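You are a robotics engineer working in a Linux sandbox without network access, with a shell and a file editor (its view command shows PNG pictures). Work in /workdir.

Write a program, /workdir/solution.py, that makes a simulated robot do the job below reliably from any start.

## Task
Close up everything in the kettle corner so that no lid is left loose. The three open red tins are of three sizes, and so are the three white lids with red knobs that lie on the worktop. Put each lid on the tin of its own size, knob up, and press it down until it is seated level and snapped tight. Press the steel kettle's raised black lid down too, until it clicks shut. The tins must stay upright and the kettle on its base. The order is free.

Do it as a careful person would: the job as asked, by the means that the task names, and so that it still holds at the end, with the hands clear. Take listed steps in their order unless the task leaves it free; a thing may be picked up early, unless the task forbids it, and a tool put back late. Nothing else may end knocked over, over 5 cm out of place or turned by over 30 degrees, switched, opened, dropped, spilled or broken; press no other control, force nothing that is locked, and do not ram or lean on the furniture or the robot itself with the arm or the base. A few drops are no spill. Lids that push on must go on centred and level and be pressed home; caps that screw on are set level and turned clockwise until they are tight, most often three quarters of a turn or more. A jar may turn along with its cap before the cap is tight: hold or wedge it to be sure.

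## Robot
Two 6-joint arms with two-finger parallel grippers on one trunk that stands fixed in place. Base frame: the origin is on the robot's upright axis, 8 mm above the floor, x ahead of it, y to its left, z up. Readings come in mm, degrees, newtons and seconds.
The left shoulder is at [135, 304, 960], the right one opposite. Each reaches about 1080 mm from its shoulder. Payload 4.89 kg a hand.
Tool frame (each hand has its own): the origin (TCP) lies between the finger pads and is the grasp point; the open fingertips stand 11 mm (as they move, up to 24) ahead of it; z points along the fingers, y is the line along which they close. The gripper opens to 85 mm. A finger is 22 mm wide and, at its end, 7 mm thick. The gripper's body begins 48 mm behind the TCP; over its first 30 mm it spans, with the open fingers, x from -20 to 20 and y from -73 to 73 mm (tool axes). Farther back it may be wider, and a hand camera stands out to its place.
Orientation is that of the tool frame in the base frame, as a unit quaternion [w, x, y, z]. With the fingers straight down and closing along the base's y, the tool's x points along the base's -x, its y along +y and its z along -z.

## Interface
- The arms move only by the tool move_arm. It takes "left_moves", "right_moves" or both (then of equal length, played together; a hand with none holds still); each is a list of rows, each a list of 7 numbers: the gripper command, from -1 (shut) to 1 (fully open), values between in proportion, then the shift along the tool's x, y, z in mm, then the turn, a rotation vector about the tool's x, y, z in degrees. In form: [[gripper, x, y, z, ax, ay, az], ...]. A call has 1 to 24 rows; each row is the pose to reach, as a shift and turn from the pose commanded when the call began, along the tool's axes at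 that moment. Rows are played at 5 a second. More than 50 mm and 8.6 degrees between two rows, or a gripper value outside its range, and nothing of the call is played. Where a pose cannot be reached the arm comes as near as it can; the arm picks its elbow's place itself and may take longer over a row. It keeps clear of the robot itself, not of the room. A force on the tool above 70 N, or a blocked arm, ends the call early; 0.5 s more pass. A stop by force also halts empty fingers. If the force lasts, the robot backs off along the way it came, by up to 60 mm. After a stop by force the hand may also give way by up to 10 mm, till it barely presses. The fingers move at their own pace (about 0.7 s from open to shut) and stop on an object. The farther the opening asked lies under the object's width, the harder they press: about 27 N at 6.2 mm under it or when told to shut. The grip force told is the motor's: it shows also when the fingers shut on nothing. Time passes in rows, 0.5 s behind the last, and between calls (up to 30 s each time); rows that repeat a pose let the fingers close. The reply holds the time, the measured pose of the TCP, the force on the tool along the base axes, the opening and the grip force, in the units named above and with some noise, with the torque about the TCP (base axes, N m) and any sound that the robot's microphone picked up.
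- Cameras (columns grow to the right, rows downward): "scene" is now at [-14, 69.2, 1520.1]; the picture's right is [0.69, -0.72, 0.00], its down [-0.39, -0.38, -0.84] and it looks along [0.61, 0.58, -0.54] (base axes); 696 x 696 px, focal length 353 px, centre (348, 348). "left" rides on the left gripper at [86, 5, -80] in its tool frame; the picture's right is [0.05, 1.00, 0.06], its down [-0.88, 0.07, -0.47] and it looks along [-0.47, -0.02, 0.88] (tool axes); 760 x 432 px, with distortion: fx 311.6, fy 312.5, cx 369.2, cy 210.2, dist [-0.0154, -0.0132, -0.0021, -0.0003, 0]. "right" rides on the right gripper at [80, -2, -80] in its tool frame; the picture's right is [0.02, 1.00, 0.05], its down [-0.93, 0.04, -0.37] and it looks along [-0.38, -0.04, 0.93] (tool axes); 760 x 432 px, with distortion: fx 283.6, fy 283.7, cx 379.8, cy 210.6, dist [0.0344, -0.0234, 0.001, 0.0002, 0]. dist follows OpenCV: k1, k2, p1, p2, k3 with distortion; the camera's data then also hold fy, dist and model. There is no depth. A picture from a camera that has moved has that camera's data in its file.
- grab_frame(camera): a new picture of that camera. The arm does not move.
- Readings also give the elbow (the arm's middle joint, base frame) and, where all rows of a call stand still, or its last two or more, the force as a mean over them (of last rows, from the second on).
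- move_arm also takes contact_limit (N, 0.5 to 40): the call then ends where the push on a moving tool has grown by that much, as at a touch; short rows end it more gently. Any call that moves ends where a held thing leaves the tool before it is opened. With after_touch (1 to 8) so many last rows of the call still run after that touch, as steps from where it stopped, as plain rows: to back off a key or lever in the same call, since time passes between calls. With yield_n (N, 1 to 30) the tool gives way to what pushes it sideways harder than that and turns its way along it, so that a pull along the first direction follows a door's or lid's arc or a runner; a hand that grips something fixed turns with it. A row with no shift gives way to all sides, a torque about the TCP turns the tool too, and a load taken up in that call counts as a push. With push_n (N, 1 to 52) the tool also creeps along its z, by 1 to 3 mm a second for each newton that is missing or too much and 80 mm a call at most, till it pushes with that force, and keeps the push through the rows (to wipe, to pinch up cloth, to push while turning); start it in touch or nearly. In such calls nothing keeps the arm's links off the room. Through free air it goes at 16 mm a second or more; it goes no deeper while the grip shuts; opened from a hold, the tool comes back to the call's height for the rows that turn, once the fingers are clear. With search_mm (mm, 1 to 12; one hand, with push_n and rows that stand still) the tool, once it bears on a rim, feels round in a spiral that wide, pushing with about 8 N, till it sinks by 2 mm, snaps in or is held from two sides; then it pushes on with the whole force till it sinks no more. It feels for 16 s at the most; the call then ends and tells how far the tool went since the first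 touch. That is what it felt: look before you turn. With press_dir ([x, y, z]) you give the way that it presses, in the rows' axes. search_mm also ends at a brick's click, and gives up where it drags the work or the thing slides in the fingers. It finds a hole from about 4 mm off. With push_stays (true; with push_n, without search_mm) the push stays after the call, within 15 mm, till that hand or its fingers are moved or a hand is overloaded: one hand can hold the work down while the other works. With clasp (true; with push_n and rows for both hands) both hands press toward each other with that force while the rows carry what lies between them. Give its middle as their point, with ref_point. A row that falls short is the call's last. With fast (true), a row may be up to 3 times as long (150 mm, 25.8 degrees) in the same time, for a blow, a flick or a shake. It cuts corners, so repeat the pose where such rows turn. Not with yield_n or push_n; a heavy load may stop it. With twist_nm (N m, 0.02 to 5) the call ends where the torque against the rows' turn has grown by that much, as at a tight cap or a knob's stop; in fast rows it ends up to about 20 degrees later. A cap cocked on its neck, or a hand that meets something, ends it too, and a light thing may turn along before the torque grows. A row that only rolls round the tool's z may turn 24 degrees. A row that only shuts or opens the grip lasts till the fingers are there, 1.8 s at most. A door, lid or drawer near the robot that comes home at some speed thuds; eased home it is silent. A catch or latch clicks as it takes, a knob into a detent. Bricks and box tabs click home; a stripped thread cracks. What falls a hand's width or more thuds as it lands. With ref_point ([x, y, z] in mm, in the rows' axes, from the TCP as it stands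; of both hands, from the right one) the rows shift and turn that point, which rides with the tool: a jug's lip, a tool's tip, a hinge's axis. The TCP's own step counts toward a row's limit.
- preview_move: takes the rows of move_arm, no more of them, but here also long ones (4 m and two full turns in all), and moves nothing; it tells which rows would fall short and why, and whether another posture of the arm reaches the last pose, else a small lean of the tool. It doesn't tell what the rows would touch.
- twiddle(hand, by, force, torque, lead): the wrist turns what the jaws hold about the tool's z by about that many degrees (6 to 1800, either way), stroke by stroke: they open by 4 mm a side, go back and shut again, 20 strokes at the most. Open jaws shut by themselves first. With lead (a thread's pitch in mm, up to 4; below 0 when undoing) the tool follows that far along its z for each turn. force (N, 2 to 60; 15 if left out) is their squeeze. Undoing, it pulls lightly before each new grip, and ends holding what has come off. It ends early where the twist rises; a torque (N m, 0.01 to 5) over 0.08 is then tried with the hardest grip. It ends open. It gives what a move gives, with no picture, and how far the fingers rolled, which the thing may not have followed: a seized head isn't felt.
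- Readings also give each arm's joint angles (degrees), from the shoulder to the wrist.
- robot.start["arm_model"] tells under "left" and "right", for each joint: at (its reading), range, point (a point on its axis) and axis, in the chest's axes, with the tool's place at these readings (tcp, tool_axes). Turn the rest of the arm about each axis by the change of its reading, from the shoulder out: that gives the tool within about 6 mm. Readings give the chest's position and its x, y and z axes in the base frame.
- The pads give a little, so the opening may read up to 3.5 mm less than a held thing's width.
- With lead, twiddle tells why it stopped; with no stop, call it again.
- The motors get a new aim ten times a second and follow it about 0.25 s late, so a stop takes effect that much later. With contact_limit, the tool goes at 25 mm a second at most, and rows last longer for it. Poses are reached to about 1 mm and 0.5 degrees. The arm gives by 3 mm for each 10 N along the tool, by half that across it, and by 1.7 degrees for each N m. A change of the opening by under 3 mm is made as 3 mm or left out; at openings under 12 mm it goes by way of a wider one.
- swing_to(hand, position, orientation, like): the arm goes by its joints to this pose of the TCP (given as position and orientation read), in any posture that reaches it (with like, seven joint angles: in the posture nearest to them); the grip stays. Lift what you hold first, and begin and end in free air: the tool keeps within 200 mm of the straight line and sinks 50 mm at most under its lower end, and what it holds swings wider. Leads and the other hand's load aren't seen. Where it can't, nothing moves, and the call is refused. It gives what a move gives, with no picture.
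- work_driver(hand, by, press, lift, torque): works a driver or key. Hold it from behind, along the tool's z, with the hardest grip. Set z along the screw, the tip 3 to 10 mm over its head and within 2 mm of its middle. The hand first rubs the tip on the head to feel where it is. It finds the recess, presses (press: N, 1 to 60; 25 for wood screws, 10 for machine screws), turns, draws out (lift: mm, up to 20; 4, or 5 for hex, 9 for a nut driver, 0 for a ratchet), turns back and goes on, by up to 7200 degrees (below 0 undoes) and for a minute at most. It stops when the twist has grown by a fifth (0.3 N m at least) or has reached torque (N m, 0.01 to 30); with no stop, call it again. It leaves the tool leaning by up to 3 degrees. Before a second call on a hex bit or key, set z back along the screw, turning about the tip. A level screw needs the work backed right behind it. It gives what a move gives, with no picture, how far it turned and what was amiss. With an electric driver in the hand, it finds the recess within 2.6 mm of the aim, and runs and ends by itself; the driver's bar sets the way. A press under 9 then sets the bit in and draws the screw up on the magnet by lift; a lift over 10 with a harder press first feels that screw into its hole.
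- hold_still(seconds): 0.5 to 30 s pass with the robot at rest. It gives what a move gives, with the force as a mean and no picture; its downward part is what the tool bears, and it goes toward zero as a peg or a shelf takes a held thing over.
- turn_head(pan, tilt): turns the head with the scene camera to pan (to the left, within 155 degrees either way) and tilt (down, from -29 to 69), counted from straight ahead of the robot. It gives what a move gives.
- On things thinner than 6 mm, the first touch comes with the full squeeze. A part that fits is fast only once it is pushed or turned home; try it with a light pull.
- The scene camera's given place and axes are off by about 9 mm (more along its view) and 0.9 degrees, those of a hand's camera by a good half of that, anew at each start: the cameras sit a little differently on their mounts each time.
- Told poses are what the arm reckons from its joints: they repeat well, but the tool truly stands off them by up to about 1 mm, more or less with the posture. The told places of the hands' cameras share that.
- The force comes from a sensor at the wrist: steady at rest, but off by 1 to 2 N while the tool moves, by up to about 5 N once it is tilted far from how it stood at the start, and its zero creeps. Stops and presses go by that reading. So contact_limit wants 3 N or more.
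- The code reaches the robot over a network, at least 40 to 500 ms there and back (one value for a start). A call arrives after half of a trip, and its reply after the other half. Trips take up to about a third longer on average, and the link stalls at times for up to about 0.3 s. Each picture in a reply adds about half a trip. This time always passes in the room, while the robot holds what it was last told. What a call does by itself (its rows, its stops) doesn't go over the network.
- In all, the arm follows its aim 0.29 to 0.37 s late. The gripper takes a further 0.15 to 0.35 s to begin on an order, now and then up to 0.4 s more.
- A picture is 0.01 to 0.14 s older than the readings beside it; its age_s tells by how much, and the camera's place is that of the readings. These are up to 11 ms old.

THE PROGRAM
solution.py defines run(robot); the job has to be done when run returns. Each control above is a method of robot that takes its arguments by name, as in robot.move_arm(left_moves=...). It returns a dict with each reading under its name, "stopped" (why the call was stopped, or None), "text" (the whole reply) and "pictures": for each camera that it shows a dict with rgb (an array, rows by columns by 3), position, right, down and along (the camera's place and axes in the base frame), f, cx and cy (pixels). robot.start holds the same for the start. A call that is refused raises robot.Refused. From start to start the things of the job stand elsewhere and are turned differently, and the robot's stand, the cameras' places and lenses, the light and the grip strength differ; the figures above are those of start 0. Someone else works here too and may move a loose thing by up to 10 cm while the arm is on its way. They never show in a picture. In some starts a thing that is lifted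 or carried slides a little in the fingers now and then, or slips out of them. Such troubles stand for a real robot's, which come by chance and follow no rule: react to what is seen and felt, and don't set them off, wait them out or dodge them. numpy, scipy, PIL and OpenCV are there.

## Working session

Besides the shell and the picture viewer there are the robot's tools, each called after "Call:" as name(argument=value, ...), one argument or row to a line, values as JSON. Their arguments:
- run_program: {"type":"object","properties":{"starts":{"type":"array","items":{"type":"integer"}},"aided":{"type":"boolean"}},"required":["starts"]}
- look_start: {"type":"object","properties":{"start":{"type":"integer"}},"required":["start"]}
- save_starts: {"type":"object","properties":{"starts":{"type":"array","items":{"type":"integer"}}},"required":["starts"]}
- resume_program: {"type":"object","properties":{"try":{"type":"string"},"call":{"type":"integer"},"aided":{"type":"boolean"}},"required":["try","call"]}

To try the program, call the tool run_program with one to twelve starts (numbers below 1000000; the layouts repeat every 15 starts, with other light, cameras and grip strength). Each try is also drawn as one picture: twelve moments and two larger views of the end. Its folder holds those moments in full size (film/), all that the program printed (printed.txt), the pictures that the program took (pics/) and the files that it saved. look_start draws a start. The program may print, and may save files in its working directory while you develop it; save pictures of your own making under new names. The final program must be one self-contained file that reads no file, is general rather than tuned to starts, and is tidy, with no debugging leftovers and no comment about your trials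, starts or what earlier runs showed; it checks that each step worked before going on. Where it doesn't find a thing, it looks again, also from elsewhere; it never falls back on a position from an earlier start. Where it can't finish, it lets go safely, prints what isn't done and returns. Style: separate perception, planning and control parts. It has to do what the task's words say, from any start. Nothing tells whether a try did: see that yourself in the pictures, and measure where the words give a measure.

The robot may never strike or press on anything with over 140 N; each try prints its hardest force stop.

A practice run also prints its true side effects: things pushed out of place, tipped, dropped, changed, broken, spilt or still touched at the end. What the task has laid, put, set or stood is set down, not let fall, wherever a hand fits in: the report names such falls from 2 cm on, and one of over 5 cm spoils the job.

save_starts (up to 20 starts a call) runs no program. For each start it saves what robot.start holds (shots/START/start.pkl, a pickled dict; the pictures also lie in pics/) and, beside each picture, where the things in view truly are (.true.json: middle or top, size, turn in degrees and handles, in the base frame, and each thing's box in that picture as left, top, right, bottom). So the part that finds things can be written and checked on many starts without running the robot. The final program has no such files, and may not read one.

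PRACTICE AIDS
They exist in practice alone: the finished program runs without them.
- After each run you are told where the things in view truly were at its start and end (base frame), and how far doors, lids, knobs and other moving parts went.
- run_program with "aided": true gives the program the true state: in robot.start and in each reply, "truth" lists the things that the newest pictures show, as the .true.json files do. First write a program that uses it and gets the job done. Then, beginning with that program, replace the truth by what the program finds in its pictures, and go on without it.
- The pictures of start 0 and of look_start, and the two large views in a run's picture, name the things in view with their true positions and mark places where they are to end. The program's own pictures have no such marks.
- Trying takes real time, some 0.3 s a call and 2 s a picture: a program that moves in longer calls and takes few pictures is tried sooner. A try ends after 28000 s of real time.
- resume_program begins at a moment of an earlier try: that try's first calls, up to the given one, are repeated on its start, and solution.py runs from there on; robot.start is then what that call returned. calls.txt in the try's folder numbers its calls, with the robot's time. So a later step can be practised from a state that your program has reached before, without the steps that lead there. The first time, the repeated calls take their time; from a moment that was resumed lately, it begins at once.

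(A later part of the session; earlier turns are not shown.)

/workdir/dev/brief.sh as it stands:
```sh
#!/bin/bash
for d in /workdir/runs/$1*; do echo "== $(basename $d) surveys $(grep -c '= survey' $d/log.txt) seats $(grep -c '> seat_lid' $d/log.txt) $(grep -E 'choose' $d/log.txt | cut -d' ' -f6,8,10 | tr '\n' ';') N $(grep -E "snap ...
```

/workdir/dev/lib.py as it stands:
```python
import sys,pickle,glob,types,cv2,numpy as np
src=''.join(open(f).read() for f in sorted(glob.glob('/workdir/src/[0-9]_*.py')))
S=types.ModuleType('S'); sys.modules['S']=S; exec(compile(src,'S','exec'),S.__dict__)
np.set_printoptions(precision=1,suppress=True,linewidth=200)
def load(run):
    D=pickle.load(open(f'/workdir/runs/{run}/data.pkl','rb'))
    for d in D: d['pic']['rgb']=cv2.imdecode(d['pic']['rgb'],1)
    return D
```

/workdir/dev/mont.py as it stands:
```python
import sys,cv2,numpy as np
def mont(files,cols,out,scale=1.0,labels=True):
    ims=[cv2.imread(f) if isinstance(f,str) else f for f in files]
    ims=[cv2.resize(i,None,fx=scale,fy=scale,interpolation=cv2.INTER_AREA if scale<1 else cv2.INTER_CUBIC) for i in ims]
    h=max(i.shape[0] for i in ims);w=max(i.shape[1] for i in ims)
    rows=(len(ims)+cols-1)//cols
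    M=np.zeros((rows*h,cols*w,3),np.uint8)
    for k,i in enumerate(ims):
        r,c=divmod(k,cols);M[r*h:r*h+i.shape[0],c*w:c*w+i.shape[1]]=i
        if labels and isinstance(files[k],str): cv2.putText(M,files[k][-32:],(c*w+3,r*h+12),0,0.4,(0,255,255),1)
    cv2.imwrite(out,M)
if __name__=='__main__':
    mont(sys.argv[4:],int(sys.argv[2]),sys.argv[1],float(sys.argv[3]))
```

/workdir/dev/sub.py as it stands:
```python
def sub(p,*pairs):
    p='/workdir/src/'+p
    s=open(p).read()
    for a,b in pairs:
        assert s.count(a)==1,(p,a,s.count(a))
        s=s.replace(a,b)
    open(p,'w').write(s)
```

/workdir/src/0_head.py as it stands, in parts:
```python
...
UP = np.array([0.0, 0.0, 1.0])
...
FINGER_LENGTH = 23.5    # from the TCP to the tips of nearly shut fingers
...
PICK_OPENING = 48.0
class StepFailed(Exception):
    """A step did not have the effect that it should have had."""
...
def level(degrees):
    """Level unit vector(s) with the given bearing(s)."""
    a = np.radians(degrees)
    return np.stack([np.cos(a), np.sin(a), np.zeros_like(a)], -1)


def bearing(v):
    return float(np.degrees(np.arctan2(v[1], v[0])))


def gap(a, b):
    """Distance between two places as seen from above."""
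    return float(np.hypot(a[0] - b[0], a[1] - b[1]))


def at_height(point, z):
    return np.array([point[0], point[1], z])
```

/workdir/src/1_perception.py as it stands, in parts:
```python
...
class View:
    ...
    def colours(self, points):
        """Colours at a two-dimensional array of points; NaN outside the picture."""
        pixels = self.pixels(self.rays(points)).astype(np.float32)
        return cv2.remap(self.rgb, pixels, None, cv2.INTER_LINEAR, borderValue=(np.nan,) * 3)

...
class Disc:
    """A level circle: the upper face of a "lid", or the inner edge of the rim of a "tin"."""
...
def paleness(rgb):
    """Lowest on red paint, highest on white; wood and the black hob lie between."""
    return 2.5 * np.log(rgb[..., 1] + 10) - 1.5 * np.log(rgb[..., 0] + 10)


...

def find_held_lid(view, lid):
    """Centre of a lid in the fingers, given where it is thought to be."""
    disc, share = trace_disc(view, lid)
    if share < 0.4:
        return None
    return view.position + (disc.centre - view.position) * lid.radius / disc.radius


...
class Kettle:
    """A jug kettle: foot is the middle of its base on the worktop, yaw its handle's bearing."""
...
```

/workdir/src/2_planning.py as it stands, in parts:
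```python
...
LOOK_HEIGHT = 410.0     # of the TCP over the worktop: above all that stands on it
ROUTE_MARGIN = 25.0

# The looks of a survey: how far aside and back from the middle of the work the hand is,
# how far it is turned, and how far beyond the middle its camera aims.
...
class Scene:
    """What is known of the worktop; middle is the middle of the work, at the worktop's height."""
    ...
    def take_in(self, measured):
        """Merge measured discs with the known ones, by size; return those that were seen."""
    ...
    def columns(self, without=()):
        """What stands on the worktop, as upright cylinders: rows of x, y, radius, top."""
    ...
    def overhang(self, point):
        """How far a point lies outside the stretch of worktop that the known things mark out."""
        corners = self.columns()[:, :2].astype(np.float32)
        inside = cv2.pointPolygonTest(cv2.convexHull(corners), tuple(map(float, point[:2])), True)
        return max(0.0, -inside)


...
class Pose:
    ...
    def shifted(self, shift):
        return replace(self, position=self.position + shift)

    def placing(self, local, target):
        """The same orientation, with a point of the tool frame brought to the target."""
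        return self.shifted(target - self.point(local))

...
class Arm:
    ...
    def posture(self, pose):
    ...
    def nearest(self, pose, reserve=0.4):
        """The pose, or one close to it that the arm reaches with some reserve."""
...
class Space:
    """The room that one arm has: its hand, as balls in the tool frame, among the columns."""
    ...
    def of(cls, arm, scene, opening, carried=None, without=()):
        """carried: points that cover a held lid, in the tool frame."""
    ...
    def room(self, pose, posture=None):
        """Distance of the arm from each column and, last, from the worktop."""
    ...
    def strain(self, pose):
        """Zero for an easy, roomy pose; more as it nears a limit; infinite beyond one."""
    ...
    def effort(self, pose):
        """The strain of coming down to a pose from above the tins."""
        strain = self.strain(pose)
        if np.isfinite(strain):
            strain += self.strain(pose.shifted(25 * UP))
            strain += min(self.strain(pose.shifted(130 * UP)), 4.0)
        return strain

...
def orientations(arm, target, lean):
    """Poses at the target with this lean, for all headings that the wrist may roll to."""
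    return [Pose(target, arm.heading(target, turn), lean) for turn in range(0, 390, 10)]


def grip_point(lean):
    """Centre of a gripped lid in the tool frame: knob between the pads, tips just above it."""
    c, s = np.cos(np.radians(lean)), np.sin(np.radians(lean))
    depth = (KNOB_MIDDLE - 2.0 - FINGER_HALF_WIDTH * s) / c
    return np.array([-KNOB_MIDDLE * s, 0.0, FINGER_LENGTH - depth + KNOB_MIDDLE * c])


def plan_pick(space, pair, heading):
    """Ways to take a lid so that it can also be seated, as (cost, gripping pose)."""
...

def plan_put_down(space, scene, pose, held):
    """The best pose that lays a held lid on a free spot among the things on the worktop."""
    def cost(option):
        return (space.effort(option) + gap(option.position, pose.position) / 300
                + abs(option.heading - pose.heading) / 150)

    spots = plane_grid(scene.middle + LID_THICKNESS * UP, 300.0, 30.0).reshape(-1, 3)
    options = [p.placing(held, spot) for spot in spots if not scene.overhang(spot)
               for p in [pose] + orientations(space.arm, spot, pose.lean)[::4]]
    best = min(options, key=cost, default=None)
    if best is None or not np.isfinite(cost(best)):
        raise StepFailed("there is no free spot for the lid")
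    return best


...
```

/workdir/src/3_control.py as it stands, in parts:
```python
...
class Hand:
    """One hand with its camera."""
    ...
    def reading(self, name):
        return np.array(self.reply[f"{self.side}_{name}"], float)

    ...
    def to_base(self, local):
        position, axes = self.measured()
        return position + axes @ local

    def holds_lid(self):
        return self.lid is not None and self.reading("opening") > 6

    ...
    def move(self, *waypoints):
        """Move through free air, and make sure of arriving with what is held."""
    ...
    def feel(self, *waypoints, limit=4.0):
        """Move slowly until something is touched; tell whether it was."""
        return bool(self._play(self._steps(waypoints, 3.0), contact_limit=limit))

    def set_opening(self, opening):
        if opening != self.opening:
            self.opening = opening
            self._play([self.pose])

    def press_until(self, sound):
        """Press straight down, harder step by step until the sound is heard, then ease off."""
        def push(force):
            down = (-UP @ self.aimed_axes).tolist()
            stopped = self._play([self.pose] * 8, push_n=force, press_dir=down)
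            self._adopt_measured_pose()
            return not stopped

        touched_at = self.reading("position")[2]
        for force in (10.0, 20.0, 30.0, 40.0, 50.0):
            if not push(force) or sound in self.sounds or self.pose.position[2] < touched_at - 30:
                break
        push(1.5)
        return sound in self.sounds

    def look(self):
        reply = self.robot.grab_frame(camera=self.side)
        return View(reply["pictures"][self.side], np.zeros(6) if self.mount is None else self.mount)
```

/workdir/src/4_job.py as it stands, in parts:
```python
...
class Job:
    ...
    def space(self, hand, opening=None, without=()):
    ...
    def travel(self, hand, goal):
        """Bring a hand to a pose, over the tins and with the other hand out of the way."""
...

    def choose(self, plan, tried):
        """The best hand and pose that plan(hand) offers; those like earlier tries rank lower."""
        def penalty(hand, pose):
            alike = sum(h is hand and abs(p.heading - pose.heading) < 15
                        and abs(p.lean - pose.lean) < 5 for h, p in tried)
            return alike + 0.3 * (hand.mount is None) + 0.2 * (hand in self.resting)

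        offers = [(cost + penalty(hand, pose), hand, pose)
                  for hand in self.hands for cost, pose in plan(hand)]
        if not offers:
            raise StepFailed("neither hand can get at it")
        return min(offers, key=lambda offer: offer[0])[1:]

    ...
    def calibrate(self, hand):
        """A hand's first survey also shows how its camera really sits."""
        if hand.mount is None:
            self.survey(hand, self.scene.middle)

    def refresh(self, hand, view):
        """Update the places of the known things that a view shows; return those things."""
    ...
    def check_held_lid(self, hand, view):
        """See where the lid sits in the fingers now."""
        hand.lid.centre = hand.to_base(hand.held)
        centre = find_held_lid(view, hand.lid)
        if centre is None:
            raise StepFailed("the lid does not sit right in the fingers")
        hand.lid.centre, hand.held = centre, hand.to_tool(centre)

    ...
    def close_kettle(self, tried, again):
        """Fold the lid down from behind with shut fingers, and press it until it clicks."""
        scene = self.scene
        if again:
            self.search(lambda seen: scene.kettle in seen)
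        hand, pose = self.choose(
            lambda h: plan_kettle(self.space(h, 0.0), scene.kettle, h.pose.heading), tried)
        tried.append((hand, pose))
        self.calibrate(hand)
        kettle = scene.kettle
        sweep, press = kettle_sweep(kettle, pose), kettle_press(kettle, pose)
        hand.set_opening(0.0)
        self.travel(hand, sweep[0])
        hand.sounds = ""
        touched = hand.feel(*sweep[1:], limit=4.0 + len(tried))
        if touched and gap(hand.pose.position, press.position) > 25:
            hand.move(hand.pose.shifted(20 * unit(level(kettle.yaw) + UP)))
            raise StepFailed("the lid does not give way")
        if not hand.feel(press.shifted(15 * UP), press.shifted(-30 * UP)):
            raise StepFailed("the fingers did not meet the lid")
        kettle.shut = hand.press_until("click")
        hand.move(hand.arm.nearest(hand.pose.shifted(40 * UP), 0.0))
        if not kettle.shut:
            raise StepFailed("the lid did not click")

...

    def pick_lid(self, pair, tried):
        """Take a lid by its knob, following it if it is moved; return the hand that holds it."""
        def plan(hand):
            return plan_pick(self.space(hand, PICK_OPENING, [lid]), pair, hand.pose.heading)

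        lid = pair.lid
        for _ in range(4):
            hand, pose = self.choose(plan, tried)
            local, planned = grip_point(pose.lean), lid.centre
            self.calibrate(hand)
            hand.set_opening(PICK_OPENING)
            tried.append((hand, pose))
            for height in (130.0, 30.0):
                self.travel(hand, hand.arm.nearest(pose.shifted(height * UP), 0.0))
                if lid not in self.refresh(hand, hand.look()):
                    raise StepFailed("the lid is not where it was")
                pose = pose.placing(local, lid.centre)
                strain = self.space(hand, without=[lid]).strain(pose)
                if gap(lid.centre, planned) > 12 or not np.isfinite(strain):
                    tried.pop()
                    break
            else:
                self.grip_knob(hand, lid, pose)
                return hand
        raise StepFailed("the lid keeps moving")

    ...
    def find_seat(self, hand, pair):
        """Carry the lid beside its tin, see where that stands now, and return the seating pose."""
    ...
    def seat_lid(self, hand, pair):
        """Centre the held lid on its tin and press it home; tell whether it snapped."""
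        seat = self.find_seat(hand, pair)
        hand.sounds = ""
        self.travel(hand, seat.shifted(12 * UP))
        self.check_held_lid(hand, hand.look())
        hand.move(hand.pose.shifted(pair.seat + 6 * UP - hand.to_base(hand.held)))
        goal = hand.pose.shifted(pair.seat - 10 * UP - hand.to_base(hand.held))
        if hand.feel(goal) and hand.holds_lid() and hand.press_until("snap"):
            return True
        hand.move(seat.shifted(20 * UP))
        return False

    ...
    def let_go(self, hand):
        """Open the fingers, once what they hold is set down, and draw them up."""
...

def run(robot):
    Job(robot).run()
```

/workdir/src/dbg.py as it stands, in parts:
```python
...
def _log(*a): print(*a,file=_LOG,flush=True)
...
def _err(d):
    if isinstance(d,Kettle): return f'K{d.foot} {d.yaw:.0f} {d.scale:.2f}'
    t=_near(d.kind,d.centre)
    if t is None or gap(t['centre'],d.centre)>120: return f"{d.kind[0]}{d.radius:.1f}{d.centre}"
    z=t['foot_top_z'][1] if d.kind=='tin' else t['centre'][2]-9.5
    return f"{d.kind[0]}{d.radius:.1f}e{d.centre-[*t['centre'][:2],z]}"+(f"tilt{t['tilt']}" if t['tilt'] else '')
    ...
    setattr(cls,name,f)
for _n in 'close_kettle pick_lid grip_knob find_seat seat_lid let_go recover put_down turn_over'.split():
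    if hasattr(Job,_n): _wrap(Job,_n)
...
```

```bash
cd /workdir && ls runs/009_start10/pics/*.png | sed -n '4,9p' | xargs python3 dev/mont.py /tmp/m.png 3 0.62; cat > /tmp/e.py <<'E'
import sys; sys.path.insert(0,'/workdir/dev')
from lib import *
D=load('009_start10'); print(D[-1]['discs'])
st=pickle.load(open(f'/workdir/shots/10/start.pkl','rb'))
rb=types.SimpleNamespace(start=st)
sc=S.Scene(np.array([800,-100,905.])); sc.take_in([S.Disc(*d) for d in D[-1]['discs']]); sc.kettle=S.Kettle(np.array([1015,-148,905.]),121,shut=True)
pair=min(sc.pairs,key=lambda p:p.lid.radius)
for side in ('left','right'):
    h=S.Hand(rb,side); a=h.arm; print(a.upper_arm,a.forearm,a.wrist,a.hand,a.wrist_aside,a.forearm_aside)
    sp=S.Space.of(a,sc,48,None,[pair.lid])
    for lean in range(18,70,6):
        o=[]
        for p in S.orientations(a,pair.lid.centre,lean):
            p=p.placing(S.grip_point(lean),pair.lid.centre); q=a.posture(p)
            if q.stretch<816: o.append((int(p.heading),int(q.stretch),int(q.roll),int(q.skew),int(sp.room(p)[:-1].min()),int(q.balls[:,2].min()-905)))
        print(side,lean,o[:9])
E
python3 /tmp/e.py; grep -c . runs/009_start10/log.txt;  grep "= survey" runs/009_start10/log.txt | cut -c1-250
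```

```text
[('lid', array([ 696.7, -418.8, 1029.7]), np.float64(51.75630365007388)), ('tin', array([ 806.8,  -89.4, 1010.5]), np.float64(41.96965350226088)), ('tin', array([900.5, 126.1, 995.3]), np.float64(36.79022162400005)), ('tin', array([ 696.7, -418.8, 1024.9]), np.float64(47.27942337721239)), ('lid', array([ 806.8,  -89.4, 1014.5]), np.float64(46.689536838190925)), ('lid', array([1016.1,   98.7,  911.2]), np.float64(41.478757244126975))]
425.0104194566603 391.9741188889693 100.06483630493578 242.10911999999996 -134.0188643239042 -6.998997422031861
left 18 []
left 24 []
left 30 [(-18, 796, -187, -4, -4, 194), (-8, 798, -177, 1, -4, 193), (1, 804, -167, 7, -3, 194), (11, 814, -157, 12, 0, 162), (311, 812, 141, -19, 0, 176), (321, 803, 152, -15, 0, 199), (331, 797, 162, -9, -3, 196), (341, 796, 172, -4, -4, 194), (351, 798, 182, 1, -4, 193)]
left 36 [(-18, 775, -187, -5, -14, 171), (-8, 778, -177, 1, -14, 170), (1, 785, -168, 8, -13, 171), (11, 796, -158, 15, -8, 174), (21, 811, -148, 21, -6, 166), (301, 807, 131, -28, -8, 185), (311, 793, 142, -23, -7, 182), (321, 782, 152, -18, -8, 177), (331, 776, 163, -11, -13, 173)]
left 42 [(-18, 757, -186, -6, -23, 146), (-8, 760, -177, 1, -23, 146), (1, 769, -168, 9, -22, 147), (11, 781, -159, 17, -18, 150), (21, 798, -149, 24, -12, 155), (291, 813, 119, -37, -8, 157), (301, 792, 132, -33, -13, 167), (311, 776, 143, -28, -12, 158), (321, 765, 154, -21, -17, 152)]
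left 48 [(-18, 742, -186, -6, -31, 120), (-8, 746, -178, 2, -31, 119), (1, 755, -169, 11, -31, 120), (11, 770, -160, 19, -27, 123), (21, 788, -151, 28, -17, 128), (31, 810, -140, 35, -16, 136), (291, 802, 121, -43, -10, 155), (301, 780, 134, -38, -16, 142), (311, 763, 145, -32, -17, 132)]
left 54 [(-18, 731, -185, -7, -41, 92), (-8, 735, -178, 2, -41, 92), (1, 746, -170, 12, -41, 93), (11, 762, -162, 22, -34, 95), (21, 782, -153, 31, -22, 100), (31, 805, -143, 39, -19, 108), (291, 793, 123, -49, -10, 128), (301, 771, 136, -43, -19, 114), (311, 753, 148, -35, -22, 104)]
left 60 [(-18, 724, -184, -8, -52, 64), (-8, 729, -178, 2, -52, 63), (1, 740, -171, 13, -52, 64), (11, 758, -164, 24, -35, 66), (21, 779, -156, 34, -25, 70), (31, 803, -147, 43, -21, 77), (281, 815, 108, -58, 1, 118), (291, 787, 126, -54, -11, 99), (301, 766, 140, -47, -20, 83)]
left 66 [(-18, 722, -184, -9, -63, 35), (-8, 727, -178, 2, -63, 34), (1, 740, -173, 14, -54, 35), (11, 758, -167, 26, -36, 37), (21, 781, -160, 36, -27, 40), (31, 807, -151, 46, -31, 45), (281, 811, 110, -64, 1, 93), (291, 786, 130, -59, -11, 66), (301, 766, 145, -51, -21, 50)]
425.02319995906925 391.96828516644877 100.02913109207537 241.97807 134.03082124267016 7.03840053121754
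right 18 []
right 24 []
right 30 []
right 36 []
right 42 []
right 48 []
right 54 [(388, 811, 185, 7, -74, 92), (378, 815, 177, -2, -75, 92), (38, 813, -167, 16, -73, 94), (28, 811, -174, 7, -74, 92), (18, 815, -182, -2, -75, 92)]
right 60 [(388, 804, 184, 7, -91, 64), (378, 809, 178, -3, -86, 63), (48, 815, -161, 28, -95, 68), (38, 806, -168, 18, -78, 65), (28, 804, -175, 7, -91, 64), (18, 809, -181, -3, -86, 63)]
right 66 [(388, 802, 183, 8, -90, 35), (378, 807, 178, -3, -85, 34), (48, 814, -164, 30, -96, 38), (38, 805, -170, 19, -74, 36), (28, 802, -176, 8, -90, 35), (18, 807, -181, -3, -85, 34)]
142
= survey #14 pic5 cpu5.1 right mount [-2.4 -4.5  1.   0.2 -0.5  0.6] top 905.4 l51.8e[-0.7  0.7  0.4] t42.0e[-0.8 -0.4  0.5] t36.8e[ 0.  -0.3  0.3] t47.3e[-0.7 -0.5 -0.1] l46.7e[-0.8  0.3  0.4] l41.5[1016.9   98.6  911. ] K[1017.6 -146.8  905.4] 125 
= survey #80 pic23 cpu3.1 right mount [-2.5 -4.5  1.6  0.1 -0.5  0.7] top 905.4 l46.7e[-1.2  0.1 -1.1] t36.8e[-0.4 -0.6  0.2] l51.8e[-0.5  0.6 -1.5] l41.5e[-1.   0.1  1.5]
= survey #95 pic29 cpu3.1 right mount [-3.  -5.   0.8  0.1 -0.5  0.6] top 905.4 l46.7e[-0.7  0.6 -1. ] t36.8e[0.1 0.4 0.2] l51.8e[-0.1  0.8 -1.1] l41.5e[-0.1  1.4  0.9]
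= survey #110 pic35 cpu3.0 right mount [-3.  -4.3  1.5  0.2 -0.5  0.6] top 905.4 l46.7e[-1.4  0.4 -1. ] t36.8e[-0.7 -0.3  0.2] l51.8e[-0.5  1.1 -1. ] l41.5e[-1.   0.7  1.1]
= survey #125 pic41 cpu2.9 right mount [-2.9 -4.   1.3  0.2 -0.5  0.6] top 905.4 l46.7e[-1.2  0.6 -1. ] t36.8e[-0.5  0.1  0.3] l51.8e[-0.3  1.2 -0.8] l41.5e[-0.9  0.7  1.7]
= survey #140 pic47 cpu3.1 right mount [-2.9 -5.   1.   0.1 -0.5  0.6] top 905.4 l46.7e[-0.9  0.3 -1. ] t36.8e[-0.2  0.   0.2] l51.8e[-0.   0.6 -1.1] l41.5e[-0.6  0.9  1.2]
```

View /tmp/m.png

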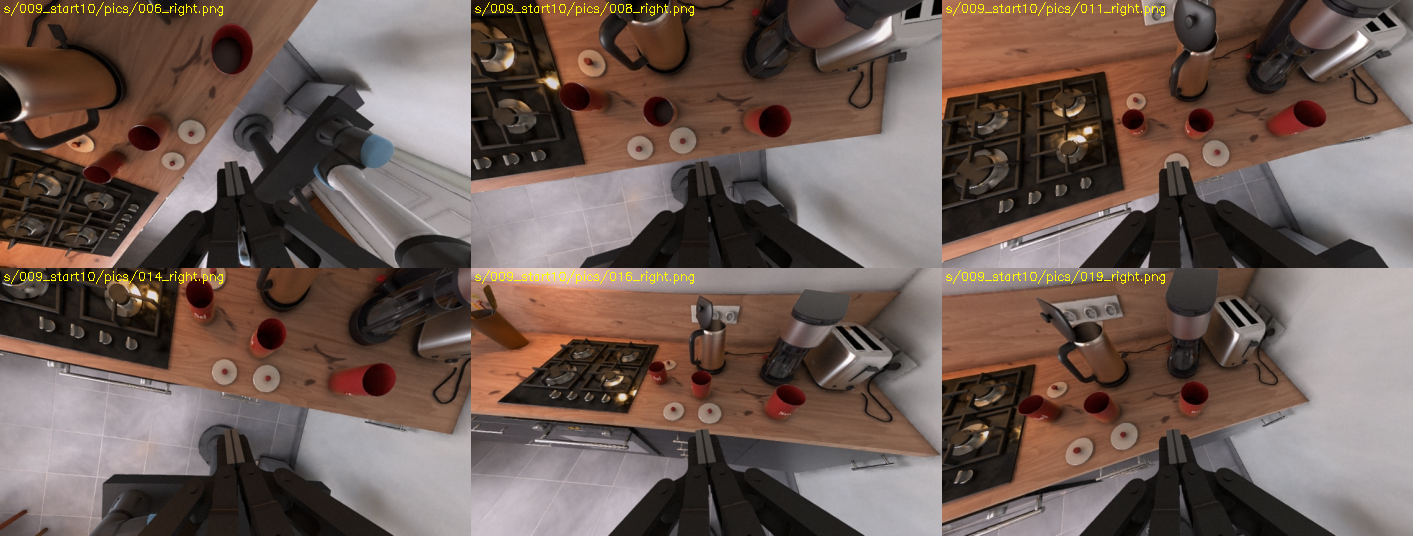

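```bash
cd /workdir
python3 - <<'E'
import sys; sys.path.insert(0,'/workdir/dev')
from sub import sub
sub('2_planning.py',
("ROUTE_MARGIN = 25.0\n","ROUTE_MARGIN = 25.0\nTIN_SHIFT = 40.0        # how far a tin that is in the way may be moved\n"),
('''def plan_put_down(''','''def free_shifts(scene, tin):
    """Short moves that keep a tin clear of the other things and on the known worktop."""
    others = scene.columns(without=[tin])

    def is_free(place):
        apart = np.linalg.norm(others[:, :2] - place[:2], axis=1) - others[:, 2] - tin.radius
        return apart.min() > 15 and scene.overhang(place) < 5

    return [s for s in TIN_SHIFT * level(np.arange(0, 360, 20.0)) if is_free(tin.centre + s)]


def plan_wall_grip(space, tin, shift, heading):
    """Ways to take an open tin by its wall and shift it, as (cost, gripping pose)."""
    plans = []
    for lean, side in itertools.product(range(0, 50, 8), (-90, 90)):
        for pose in orientations(space.arm, tin.centre, lean):
            wall = tin.centre + (tin.radius + 1) * level(pose.heading + side) - 10 * UP
            pose = pose.placing((0.0, 0.0, FINGER_LENGTH - 12), wall)
            plans.append((space.effort(pose) + space.effort(pose.shifted(shift))
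                          + (lean / 40) ** 2 + abs(pose.heading - heading) / 300, pose))
    return [plan for plan in plans if np.isfinite(plan[0])]


def plan_put_down('''))
sub('4_job.py',
('''    def pick_lid(self, pair, tried):
        """Take a lid by its knob, following it if it is moved; return the hand that holds it."""
        def plan(hand):
            return plan_pick(self.space(hand, PICK_OPENING, [lid]), pair, hand.pose.heading)

        lid = pair.lid
        for _ in range(4):
            hand, pose = self.choose(plan, tried)
''','''    def ways_to_pick(self, pair, hand):
        return plan_pick(self.space(hand, PICK_OPENING, [pair.lid]), pair, hand.pose.heading)

    def pick_cost(self, pair):
        costs = [cost for hand in self.hands for cost, _ in self.ways_to_pick(pair, hand)]
        return min(costs, default=np.inf)

    def make_room(self, pair):
        """Shift the open tin next to a lid so that a hand can get at the lid."""
        tin = min((p.tin for p in self.scene.pairs if not p.closed),
                  key=lambda t: gap(t.centre, pair.lid.centre))
        home, options = tin.centre, [(np.inf, None)]
        for shift in free_shifts(self.scene, tin):
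            tin.centre = home + shift
            options.append((self.pick_cost(pair), shift))
        tin.centre = home
        _, shift = min(options, key=lambda option: option[0])
        if shift is None:
            raise StepFailed("neither hand can get at the lid")
        self.shift_tin(tin, shift)

    def shift_tin(self, tin, shift):
        """Take an open tin by its wall, lift it just clear, and set it down beside its place."""
        hand, pose = self.choose(lambda h: plan_wall_grip(
            self.space(h, PICK_OPENING, [tin]), tin, shift, h.pose.heading))
        planned = tin.centre
        self.calibrate(hand)
        hand.set_opening(PICK_OPENING)
        self.travel(hand, hand.arm.nearest(pose.shifted(130 * UP), 0.0))
        if tin not in self.refresh(hand, hand.look()) or gap(tin.centre, planned) > 12:
            raise StepFailed("the tin in the way is not where it was")
        pose = pose.shifted(tin.centre - planned)
        hand.move(pose.shifted(35 * UP))
        if hand.feel(pose):
            raise StepFailed("the fingers did not pass the wall of the tin in the way")
        hand.set_opening(0.0)
        if hand.reading("opening") < 1:
            raise StepFailed("the fingers missed the wall of the tin in the way")
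        hand.feel(pose.shifted(4 * UP), pose.shifted(shift + 4 * UP), limit=10.0)
        hand.feel(hand.pose.shifted(-5 * UP))
        tin.centre = tin.centre + at_height(hand.pose.position - pose.position, 0)
        self.let_go(hand)
        self.refresh(hand, hand.look())

    def pick_lid(self, pair, tried):
        """Take a lid by its knob, following it if it is moved; return the hand that holds it."""
        lid = pair.lid
        for _ in range(4):
            if not np.isfinite(self.pick_cost(pair)):
                self.make_room(pair)
            hand, pose = self.choose(partial(self.ways_to_pick, pair), tried)
'''),
("    def choose(self, plan, tried):","    def choose(self, plan, tried=()):"))
sub('dbg.py',("put_down turn_over","put_down turn_over make_room shift_tin"))
E
./build.sh dbg
```

```text
1406 solution.py
```

Call:
run_program(
  starts=[10,25,101,102,103,104],
  aided=true,
)

```text
start 10: the program ran to its end; ended at 237 s after 117 calls; force stops 0; side effects: none; picture: runs/010_start10/film.png
truly, at the start (base frame, mm): tea tin middle [808.0, -90.0, 958.0], turned 166.0 degrees; salt tin middle [901.0, 126.0, 950.0], turned -95.0 degrees; sugar tin middle [698.0, -419.0, 965.0], turned -76.0 degrees; kettle lid middle [987.0, -103.0, 1186.0], turned to 82.0 degrees (shut 0.0, open 82.0)
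truly, at the end (base frame, mm): tea tin middle [807.0, -90.0, 958.0], turned 166.0 degrees; salt tin middle [879.0, 92.0, 950.0], turned -98.0 degrees; sugar tin middle [698.0, -419.0, 965.0], turned -76.0 degrees; kettle lid middle [1012.0, -145.0, 1130.0], turned to -0.0 degrees (shut 0.0, open 82.0)
truly, parts that move: kettle lid turns from 0 (shut) to 82 (open) degrees: 82 at the start, -0 to 82 on the way, -0 at the end; coffee maker lid turns from 0 (shut) to 95 (open) degrees: -0 at the start, -0 to -0 on the way, -0 at the end; kettle switch turns from 0 (shut) to 14 (open) degrees: 0 at the start, 0 to 0 on the way, 0 at the end; top cutlery unit drawer slides from 0 (shut) to 475 (open) mm: 0 at the start, 0 to 0 on the way, 0 at the end; coffee maker switch turns from -18 (shut) to 18 (open) degrees: -18 at the start, -18 to -18 on the way, -18 at the end; second cutlery unit drawer slides from 0 (shut) to 475 (open) mm: 0 at the start, 0 to 0 on the way, 0 at the end; toaster cancel button slides from 0 (shut) to 2 (open) mm: -0 at the start, -0 to -0 on the way, -0 at the end; toaster browning dial turns from 0 (shut) to 250 (open) degrees: 100 at the start, 100 to 100 on the way, 100 at the end
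Closed the kettle.
Closed the tin of about 100 mm.
Closed the tin of about 90 mm.
Closed the tin of about 80 mm.
Everything is closed.

start 25: the program ran to its end; ended at 270 s after 126 calls; force stops 0; side effects: none; picture: runs/010_start25/film.png
truly, at the start (base frame, mm): tea tin middle [808.0, -90.0, 958.0], turned 166.0 degrees; salt tin middle [901.0, 126.0, 950.0], turned -95.0 degrees; sugar tin middle [698.0, -419.0, 965.0], turned -76.0 degrees; kettle lid middle [987.0, -103.0, 1186.0], turned to 82.0 degrees (shut 0.0, open 82.0)
truly, at the end (base frame, mm): tea tin middle [807.0, -90.0, 958.0], turned 167.0 degrees; salt tin middle [838.0, 177.0, 950.0], turned -96.0 degrees; sugar tin middle [696.0, -419.0, 965.0], turned -76.0 degrees; kettle lid middle [1012.0, -145.0, 1130.0], turned to -0.0 degrees (shut 0.0, open 82.0)
truly, parts that move: kettle lid turns from 0 (shut) to 82 (open) degrees: 82 at the start, -0 to 82 on the way, -0 at the end; coffee maker lid turns from 0 (shut) to 95 (open) degrees: -0 at the start, -0 to -0 on the way, -0 at the end; kettle switch turns from 0 (shut) to 14 (open) degrees: 0 at the start, 0 to 0 on the way, 0 at the end; top cutlery unit drawer slides from 0 (shut) to 475 (open) mm: 0 at the start, 0 to 0 on the way, 0 at the end; coffee maker switch turns from -18 (shut) to 18 (open) degrees: -18 at the start, -18 to -18 on the way, -18 at the end; second cutlery unit drawer slides from 0 (shut) to 475 (open) mm: 0 at the start, 0 to 0 on the way, 0 at the end; toaster cancel button slides from 0 (shut) to 2 (open) mm: -0 at the start, -0 to -0 on the way, -0 at the end; toaster browning dial turns from 0 (shut) to 250 (open) degrees: 100 at the start, 100 to 100 on the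 way, 100 at the end
Closed the kettle.
Closed the tin of about 100 mm.
Closed the tin of about 90 mm.
While closing the tin of about 80 mm: the fingers did not pass the wall of the tin in the way.
Closed the tin of about 80 mm.
Everything is closed.

start 101: the program ran to its end; ended at 169 s after 88 calls; force stops 0; side effects: none; picture: runs/010_start101/film.png
truly, at the start (base frame, mm): tea tin middle [311.0, 689.0, 967.0], turned 52.0 degrees; salt tin middle [437.0, 789.0, 960.0], turned 132.0 degrees; sugar tin middle [640.0, 341.0, 975.0], turned 5.0 degrees; kettle lid middle [682.0, 718.0, 1196.0], turned to 82.0 degrees (shut 0.0, open 82.0)
truly, at the end (base frame, mm): tea tin middle [311.0, 689.0, 967.0], turned 52.0 degrees; salt tin middle [438.0, 788.0, 960.0], turned 132.0 degrees; sugar tin middle [640.0, 341.0, 975.0], turned 5.0 degrees; kettle lid middle [730.0, 713.0, 1140.0], turned to -0.0 degrees (shut 0.0, open 82.0); sugar tin lid middle [640.0, 341.0, 1049.0], turned -94.0 degrees
truly, parts that move: kettle lid turns from 0 (shut) to 82 (open) degrees: 82 at the start, -0 to 82 on the way, -0 at the end; front right hob knob turns from 0 (shut) to 180 (open) degrees: 0 at the start, 0 to 0 on the way, 0 at the end; kettle switch turns from 0 (shut) to 14 (open) degrees: 0 at the start, 0 to 0 on the way, 0 at the end; coffee maker lid turns from 0 (shut) to 95 (open) degrees: -0 at the start, -0 to -0 on the way, -0 at the end; coffee maker switch turns from -18 (shut) to 18 (open) degrees: -18 at the start, -18 to -18 on the way, -18 at the end; top cutlery unit drawer slides from 0 (shut) to 475 (open) mm: 0 at the start, 0 to 0 on the way, 0 at the end; second cutlery unit drawer slides from 0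 (shut) to 475 (open) mm: 0 at the start, 0 to 0 on the way, 0 at the end; toaster cancel button slides from 0 (shut) to 2 (open) mm: -0 at the start, -0 to -0 on the way, -0 at the end
Closed the kettle.
Closed the tin of about 100 mm.
Closed the tin of about 90 mm.
Closed the tin of about 80 mm.
Everything is closed.

start 102: the program ran to its end; ended at 207 s after 107 calls; force stops 0; side effects: none; picture: runs/010_start102/film.png
truly, at the start (base frame, mm): tea tin middle [806.0, -38.0, 963.0], turned -167.0 degrees; salt tin middle [831.0, 138.0, 955.0], turned -53.0 degrees; sugar tin middle [709.0, -276.0, 970.0], turned -6.0 degrees; kettle lid middle [986.0, -47.0, 1191.0], turned to 82.0 degrees (shut 0.0, open 82.0)
truly, at the end (base frame, mm): tea tin middle [805.0, -38.0, 963.0], turned -167.0 degrees; salt tin middle [831.0, 138.0, 955.0], turned -53.0 degrees; sugar tin middle [709.0, -277.0, 970.0], turned -6.0 degrees; kettle lid middle [1015.0, -87.0, 1135.0], turned to -0.0 degrees (shut 0.0, open 82.0)
truly, parts that move: kettle lid turns from 0 (shut) to 82 (open) degrees: 82 at the start, -0 to 82 on the way, -0 at the end; coffee maker lid turns from 0 (shut) to 95 (open) degrees: -0 at the start, -0 to -0 on the way, -0 at the end; kettle switch turns from 0 (shut) to 14 (open) degrees: 0 at the start, 0 to 0 on the way, 0 at the end; top cutlery unit drawer slides from 0 (shut) to 475 (open) mm: 0 at the start, 0 to 0 on the way, 0 at the end; coffee maker switch turns from -18 (shut) to 18 (open) degrees: -18 at the start, -18 to -18 on the way, -18 at the end; second cutlery unit drawer slides from 0 (shut) to 475 (open) mm: 0 at the start, 0 to 0 on the way, 0 at the end; toaster cancel button slides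 from 0 (shut) to 2 (open) mm: -0 at the start, -0 to -0 on the way, -0 at the end; front right hob knob turns from 0 (shut) to 180 (open) degrees: 0 at the start, 0 to 0 on the way, 0 at the end
Closed the kettle.
Closed the tin of about 100 mm.
Closed the tin of about 90 mm.
Closed the tin of about 80 mm.
Everything is closed.

start 103: the program ran to its end; ended at 212 s after 106 calls; force stops 0; side effects: none; picture: runs/010_start103/film.png
truly, at the start (base frame, mm): tea tin middle [815.0, -96.0, 968.0], turned 175.0 degrees; salt tin middle [827.0, 128.0, 960.0], turned -101.0 degrees; sugar tin middle [625.0, -410.0, 975.0], turned -11.0 degrees; kettle lid middle [984.0, -141.0, 1196.0], turned to 82.0 degrees (shut 0.0, open 82.0)
truly, at the end (base frame, mm): tea tin middle [813.0, -96.0, 968.0], turned 175.0 degrees; salt tin middle [827.0, 128.0, 960.0], turned -101.0 degrees; sugar tin middle [625.0, -410.0, 975.0], turned -11.0 degrees; kettle lid middle [1010.0, -182.0, 1140.0], turned to -0.0 degrees (shut 0.0, open 82.0); sugar tin lid middle [625.0, -410.0, 1049.0], turned -132.0 degrees
truly, parts that move: kettle lid turns from 0 (shut) to 82 (open) degrees: 82 at the start, -0 to 82 on the way, -0 at the end; coffee maker lid turns from 0 (shut) to 95 (open) degrees: -0 at the start, -0 to -0 on the way, -0 at the end; kettle switch turns from 0 (shut) to 14 (open) degrees: 0 at the start, 0 to 0 on the way, 0 at the end; coffee maker switch turns from -18 (shut) to 18 (open) degrees: -18 at the start, -18 to -18 on the way, -18 at the end; top cutlery unit drawer slides from 0 (shut) to 475 (open) mm: 0 at the start, 0 to 0 on the way, 0 at the end; second cutlery unit drawer slides from 0 (shut) to 475 (open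) mm: 0 at the start, 0 to 0 on the way, 0 at the end; toaster cancel button slides from 0 (shut) to 2 (open) mm: -0 at the start, -0 to -0 on the way, -0 at the end; toaster browning dial turns from 0 (shut) to 250 (open) degrees: 100 at the start, 100 to 100 on the way, 100 at the end
Closed the kettle.
Closed the tin of about 100 mm.
Closed the tin of about 90 mm.
Closed the tin of about 80 mm.
Everything is closed.

start 104: the program ran to its end; ended at 269 s after 110 calls; force stops 0; side effects: none; picture: runs/010_start104/film.png
truly, at the start (base frame, mm): tea tin middle [817.0, -77.0, 965.0], turned 177.0 degrees; salt tin middle [667.0, 145.0, 957.0], turned 67.0 degrees; sugar tin middle [719.0, -335.0, 972.0], turned -88.0 degrees; kettle lid middle [988.0, -116.0, 1193.0], turned to 82.0 degrees (shut 0.0, open 82.0)
truly, at the end (base frame, mm): tea tin middle [817.0, -77.0, 965.0], turned 177.0 degrees; salt tin middle [667.0, 145.0, 957.0], turned 67.0 degrees; sugar tin middle [719.0, -335.0, 972.0], turned -88.0 degrees; kettle lid middle [1015.0, -156.0, 1137.0], turned to -0.0 degrees (shut 0.0, open 82.0)
truly, parts that move: kettle lid turns from 0 (shut) to 82 (open) degrees: 82 at the start, -0 to 82 on the way, -0 at the end; kettle switch turns from 0 (shut) to 14 (open) degrees: 0 at the start, 0 to 0 on the way, 0 at the end; coffee maker lid turns from 0 (shut) to 95 (open) degrees: -0 at the start, -0 to -0 on the way, -0 at the end; coffee maker switch turns from -18 (shut) to 18 (open) degrees: -18 at the start, -18 to -18 on the way, -18 at the end; top cutlery unit drawer slides from 0 (shut) to 475 (open) mm: 0 at the start, 0 to 0 on the way, 0 at the end; second cutlery unit drawer slides from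 0 (shut) to 475 (open) mm: 0 at the start, 0 to 0 on the way, 0 at the end; toaster cancel button slides from 0 (shut) to 2 (open) mm: -0 at the start, -0 to -0 on the way, -0 at the end; front right hob knob turns from 0 (shut) to 180 (open) degrees: 0 at the start, 0 to 0 on the way, 0 at the end
Closed the kettle.
Closed the tin of about 100 mm.
Closed the tin of about 90 mm.
Closed the tin of about 80 mm.
Everything is closed.
```

```bash
cd /workdir && dev/brief.sh 010; grep -A32 "> make_room" runs/010_start10/log.txt | cut -c1-130
```

```text
== 010_start10 surveys 2 seats 3 right 346 60;right 325 24;right 336 24;left 21 24;left 321 42; N 10 20 20 20  
   TRUTH moved salt tin [899.0, 126.0, 951.0] [879.0, 92.0, 955.0] 0 None
   TRUTH moved salt tin [879.0, 92.0, 955.0] [879.0, 92.0, 951.0] 0 None
== 010_start101 surveys 1 seats 3 left 64 40;left 76 24;left 136 24;left 192 24; N 20 10 20  tilt2 tilt2 
== 010_start102 surveys 2 seats 3 right 349 70;right 329 24;right 348 24;left 325 36; N 20 20 10 20  
== 010_start103 surveys 2 seats 3 right 344 60;right 323 24;right 334 24;left 309 42; N 10 20 20 10  
== 010_start104 surveys 2 seats 3 right 345 60;right 334 24;right 55 24;left 320 42; N 20 20 10 20  
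== 010_start25 surveys 3 seats 3 right 346 60;right 325 24;right 336 24;left 21 24;left 321 42; N 10 20 20 20  tilt4 
   TRUTH moved salt tin [901.0, 126.0, 950.0] [855.0, 164.0, 951.0] 0 None
   TRUTH moved salt tin [855.0, 164.0, 951.0] [838.0, 177.0, 951.0] 0 None
> make_room
> shift_tin
= choose #66 pic17 cpu0.7 left heading 21 lean 24
  #67 t136.5 r n21  [350.3, -338.9, 1332.1] F [0.5, -0.3, -0.3] op 47.6  
  #68 t139.8 l n12  [611.2, 151.6, 1315.8] F [0.1, 0.3, 0.2] op 85.3  
  #69 t141.7 l n1  [611.1, 151.7, 1316.0] F [0.2, 0.4, 0.3] op 0.0  
  #71 t144.9 l n11  [635.6, 35.7, 1315.9] F [-0.5, 0.1, 0.1] op 0.0  
  #73 t147.6 l n9  [561.3, -175.6, 1315.6] F [-1.0, -1.3, 0.3] op 0.0  
  #75 t150.4 l n9  [499.1, -130.9, 1316.3] F [-0.5, -0.4, 0.4] op 0.0  
  #77 t153.2 l n9  [425.2, -51.8, 1315.6] F [-1.4, -1.4, 0.1] op 0.0  
  #79 t155.9 l n9  [541.9, 98.4, 1316.2] F [-1.6, -1.9, 0.1] op 0.0  
= survey #80 pic23 cpu3.4 left mount [-4.4 -1.5  4.8  0.3 -0.   0.1] top 905.9 l41.3e[ 0.4  0.7 -1.3] l51.7e[-0.7 -0.9 -2.3] l46.6
  #81 t160.9 l n1  [541.8, 98.4, 1316.2] F [-1.3, -1.9, -0.1] op 48.3  
  #82 t164.9 l n16  [884.2, 160.4, 1126.7] F [-0.5, -0.7, 0.4] op 48.3  
= refresh #83 pic24 cpu0.1 t36.7e[ 0.2 -0.1 -0.4] l41.3e[ 0.   0.1 -1.3]
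  #84 t166.7 l n4  [884.3, 160.5, 1031.1] F [-0.3, -0.8, -0.2] op 48.3  
  #85 t170.1 l n13 {'contact_limit': 4.0} [883.5, 159.0, 994.3] F [-0.1, -0.8, 0.1] op 48.3  
  #86 t171.9 l n1  [883.4, 159.1, 994.6] F [0.2, -0.7, 0.2] op 7.1  
   TRUTH moved salt tin [899.0, 126.0, 951.0] [879.0, 92.0, 955.0] 0 None
  #87 t175.9 l n16 {'contact_limit': 10.0} [863.3, 124.3, 999.0] F [-0.1, -0.4, -1.3] op 7.1  
   TRUTH moved salt tin [879.0, 92.0, 955.0] [879.0, 92.0, 951.0] 0 None
  #88 t177.0 l n2 {'contact_limit': 4.0} [863.6, 124.4, 994.7] F [0.1, -0.7, 1.5] op 7.1  
> let_go
  #89 t179.3 l n1  [863.4, 124.9, 993.8] F [-0.2, -1.0, 0.1] op 48.3  
  #90 t180.9 l n4  [863.4, 124.7, 1063.5] F [-0.2, -0.7, -0.8] op 48.3  
= refresh #91 pic25 cpu0.1 t36.7e[ 0.1 -1.5 -0.4] l41.3e[ 0.5  0.  -1.3]
= choose #91 pic25 cpu0.3 left heading 321 lean 42
  #92 t187.4 l n24  [628.0, 222.1, 1080.6] F [1.5, 1.1, -0.1] op 48.3  
  #93 t193.2 l n24  [1009.8, 103.3, 1063.8] F [-2.0, 0.0, 0.2] op 48.3  
  #94 t194.2 l n1  [1009.6, 103.4, 1064.8] F [-2.0, -0.1, 0.1] op 48.3  
= refresh #95 pic26 cpu0.0 l41.3e[ 0.2  0.3 -1.3]
  #96 t196.6 l n7  [1009.3, 103.6, 964.5] F [-1.4, -0.1, 0.9] op 48.3  
= refresh #97 pic27 cpu0.0 l41.3e[ 0.3 -0.3 -1.3]
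```

```bash
cd /workdir && grep -B5 -A9 "TRUTH moved salt tin \[901" runs/010_start25/log.txt | cut -c1-150
```

```text
  #79 t165.8 l n9  [543.2, 112.9, 1315.4] F [-1.4, 0.6, -1.0] op 0.0  
= survey #80 pic23 cpu3.3 left mount [-2.3  1.5  5.3 -0.4  0.1 -0. ] top 905.9 l41.6e[0.2 0.9 1.5] l51.8e[ 0.4 -0.5 -2. ] l46.6e[ 0.3 -0.1 -1. ] t36.3
  #81 t170.9 l n1  [543.2, 112.8, 1315.3] F [-1.4, 1.0, -1.4] op 48.4  
  #82 t175.1 l n16  [883.9, 160.2, 1126.7] F [-0.4, 0.6, -0.2] op 48.4  
= refresh #83 pic24 cpu0.1 l41.6e[0.1 1.1 1.5] t36.3e[0.6 0.3 0.4]
   TRUTH moved salt tin [901.0, 126.0, 950.0] [855.0, 164.0, 951.0] 0 None
  #84 t177.2 l n4  [884.0, 159.2, 1031.4] F [-1.0, 0.1, -0.4] op 48.4  
   TRUTH moved salt tin [855.0, 164.0, 951.0] [838.0, 177.0, 951.0] 0 None
  #85 t179.4 l n12 {'contact_limit': 4.0} [883.9, 159.2, 1018.5] F [-1.6, -0.2, 0.9] op 48.4 STOP  row 7 (left hand): the force on the tool changed by
> let_go
  #86 t181.1 l n4  [883.7, 159.1, 1088.0] F [-1.1, 0.1, -0.4] op 48.4  
  #87 t184.9 l n15  [617.3, 163.4, 1315.8] F [0.1, 0.0, -0.5] op 48.4  
  #88 t186.8 l n1  [617.4, 163.5, 1315.8] F [0.2, 0.3, -0.3] op 0.0  
  #90 t190.5 l n12  [674.7, 29.4, 1315.8] F [-1.0, 0.2, -0.6] op 0.0  
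  #92 t193.8 l n10  [585.6, -179.3, 1315.9] F [-2.0, 0.9, 0.0] op 0.0  
```

```bash
cd /workdir
python3 - <<'E'
import sys; sys.path.insert(0,'/workdir/dev')
from sub import sub
sub('1_perception.py',
('''def find_held_lid(''','''def rim_shows(view, tin, side):
    """Whether the part of a tin's rim that faces this bearing is where it should be."""
    spokes = level(side + np.arange(-65, 66, 5.0))[:, None]
    pale = paleness(view.colours(tin.centre + spokes * (tin.radius + np.c_[[-3, 2, 4, 6]])))
    return np.mean(pale[:, 1:].max(1) - pale[:, 0] > 0.5) > 0.65


def find_held_lid('''))
sub('2_planning.py',
('''def free_shifts(''','''def plan_hover(space, seat):
    """A pose just over the seat, drawn aside so that the camera sees half of the rim."""
    hovers = {turn: seat.shifted(HOVER * UP - 32 * level(seat.heading + turn))
              for turn in range(-90, 91, 30)}
    costs = {turn: space.strain(pose) + abs(turn) / 30 for turn, pose in hovers.items()}
    if not np.isfinite(min(costs.values())):
        raise StepFailed("there is no room beside the tin")
    return hovers[min(costs, key=costs.get)]


def free_shifts('''),
("TIN_SHIFT = 40.0 ","HOVER = 14.0            # of a held lid over its tin\nTIN_SHIFT = 40.0 "))
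sub('3_control.py',
('''    def press_until(self, sound):
        """Press straight down, harder step by step until the sound is heard, then ease off."""''',
'''    def press_until(self, sound, lowest):
        """Press down, harder step by step, until the sound is heard; tell whether it was.

        It also ends where the TCP sinks under the lowest height, as nothing firm is there.
        """'''),
("[self.pose] * 8","[self.pose] * 6"),
('''        touched_at = self.reading("position")[2]
        for force in (10.0, 20.0, 30.0, 40.0, 50.0):
            if not push(force) or sound in self.sounds or self.pose.position[2] < touched_at - 30:
''','''        for force in (6.0, 12.0, 18.0, 25.0, 33.0, 42.0, 52.0):
            if not push(force) or sound in self.sounds or self.pose.position[2] < lowest:
'''))
sub('4_job.py',
('hand.press_until("click")','hand.press_until("click", press.position[2] - 30)'),
('''        hand.sounds = ""
        self.travel(hand, seat.shifted(12 * UP))
        self.check_held_lid(hand, hand.look())
        hand.move(hand.pose.shifted(pair.seat + 6 * UP - hand.to_base(hand.held)))
        goal = hand.pose.shifted(pair.seat - 10 * UP - hand.to_base(hand.held))
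        if hand.feel(goal) and hand.holds_lid() and hand.press_until("snap"):
            return True
        hand.move(seat.shifted(20 * UP))
''','''        hover = plan_hover(self.space(hand, without=[pair.tin]), seat)
        self.travel(hand, hover)
        view = hand.look()
        self.check_held_lid(hand, view)
        if not rim_shows(view, pair.tin, bearing(seat.position - hover.position)):
            return False
        hand.sounds = ""
        hand.move(centred(HOVER))
        lowest = centred(-5.0).position[2]
        if hand.feel(centred(-8.0)) and hand.holds_lid() and hand.press_until("snap", lowest):
            return True
        hand.move(centred(20.0))
'''),
('''        seat = self.find_seat(hand, pair)
''','''        def centred(height):
            return hand.pose.shifted(pair.seat + height * UP - hand.to_base(hand.held))

        seat = self.find_seat(hand, pair)
'''))
sub('dbg.py',("def run(robot):","""_rs=rim_shows
def rim_shows(view,tin,side):
    spokes = level(side + np.arange(-65, 66, 5.0))[:, None]
    pale = paleness(view.colours(tin.centre + spokes * (tin.radius + np.c_[[-3, 2, 4, 6]])))
    d=pale[:, 1:].max(1) - pale[:, 0]; _D[-1]['rim']=(tin.centre,tin.radius,side)
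    _log('= rim',np.percentile(d,[0,35,70]),_err(tin)); return _rs(view,tin,side)
def run(robot):"""))
E
./build.sh dbg
```

```text
1439 solution.py
```

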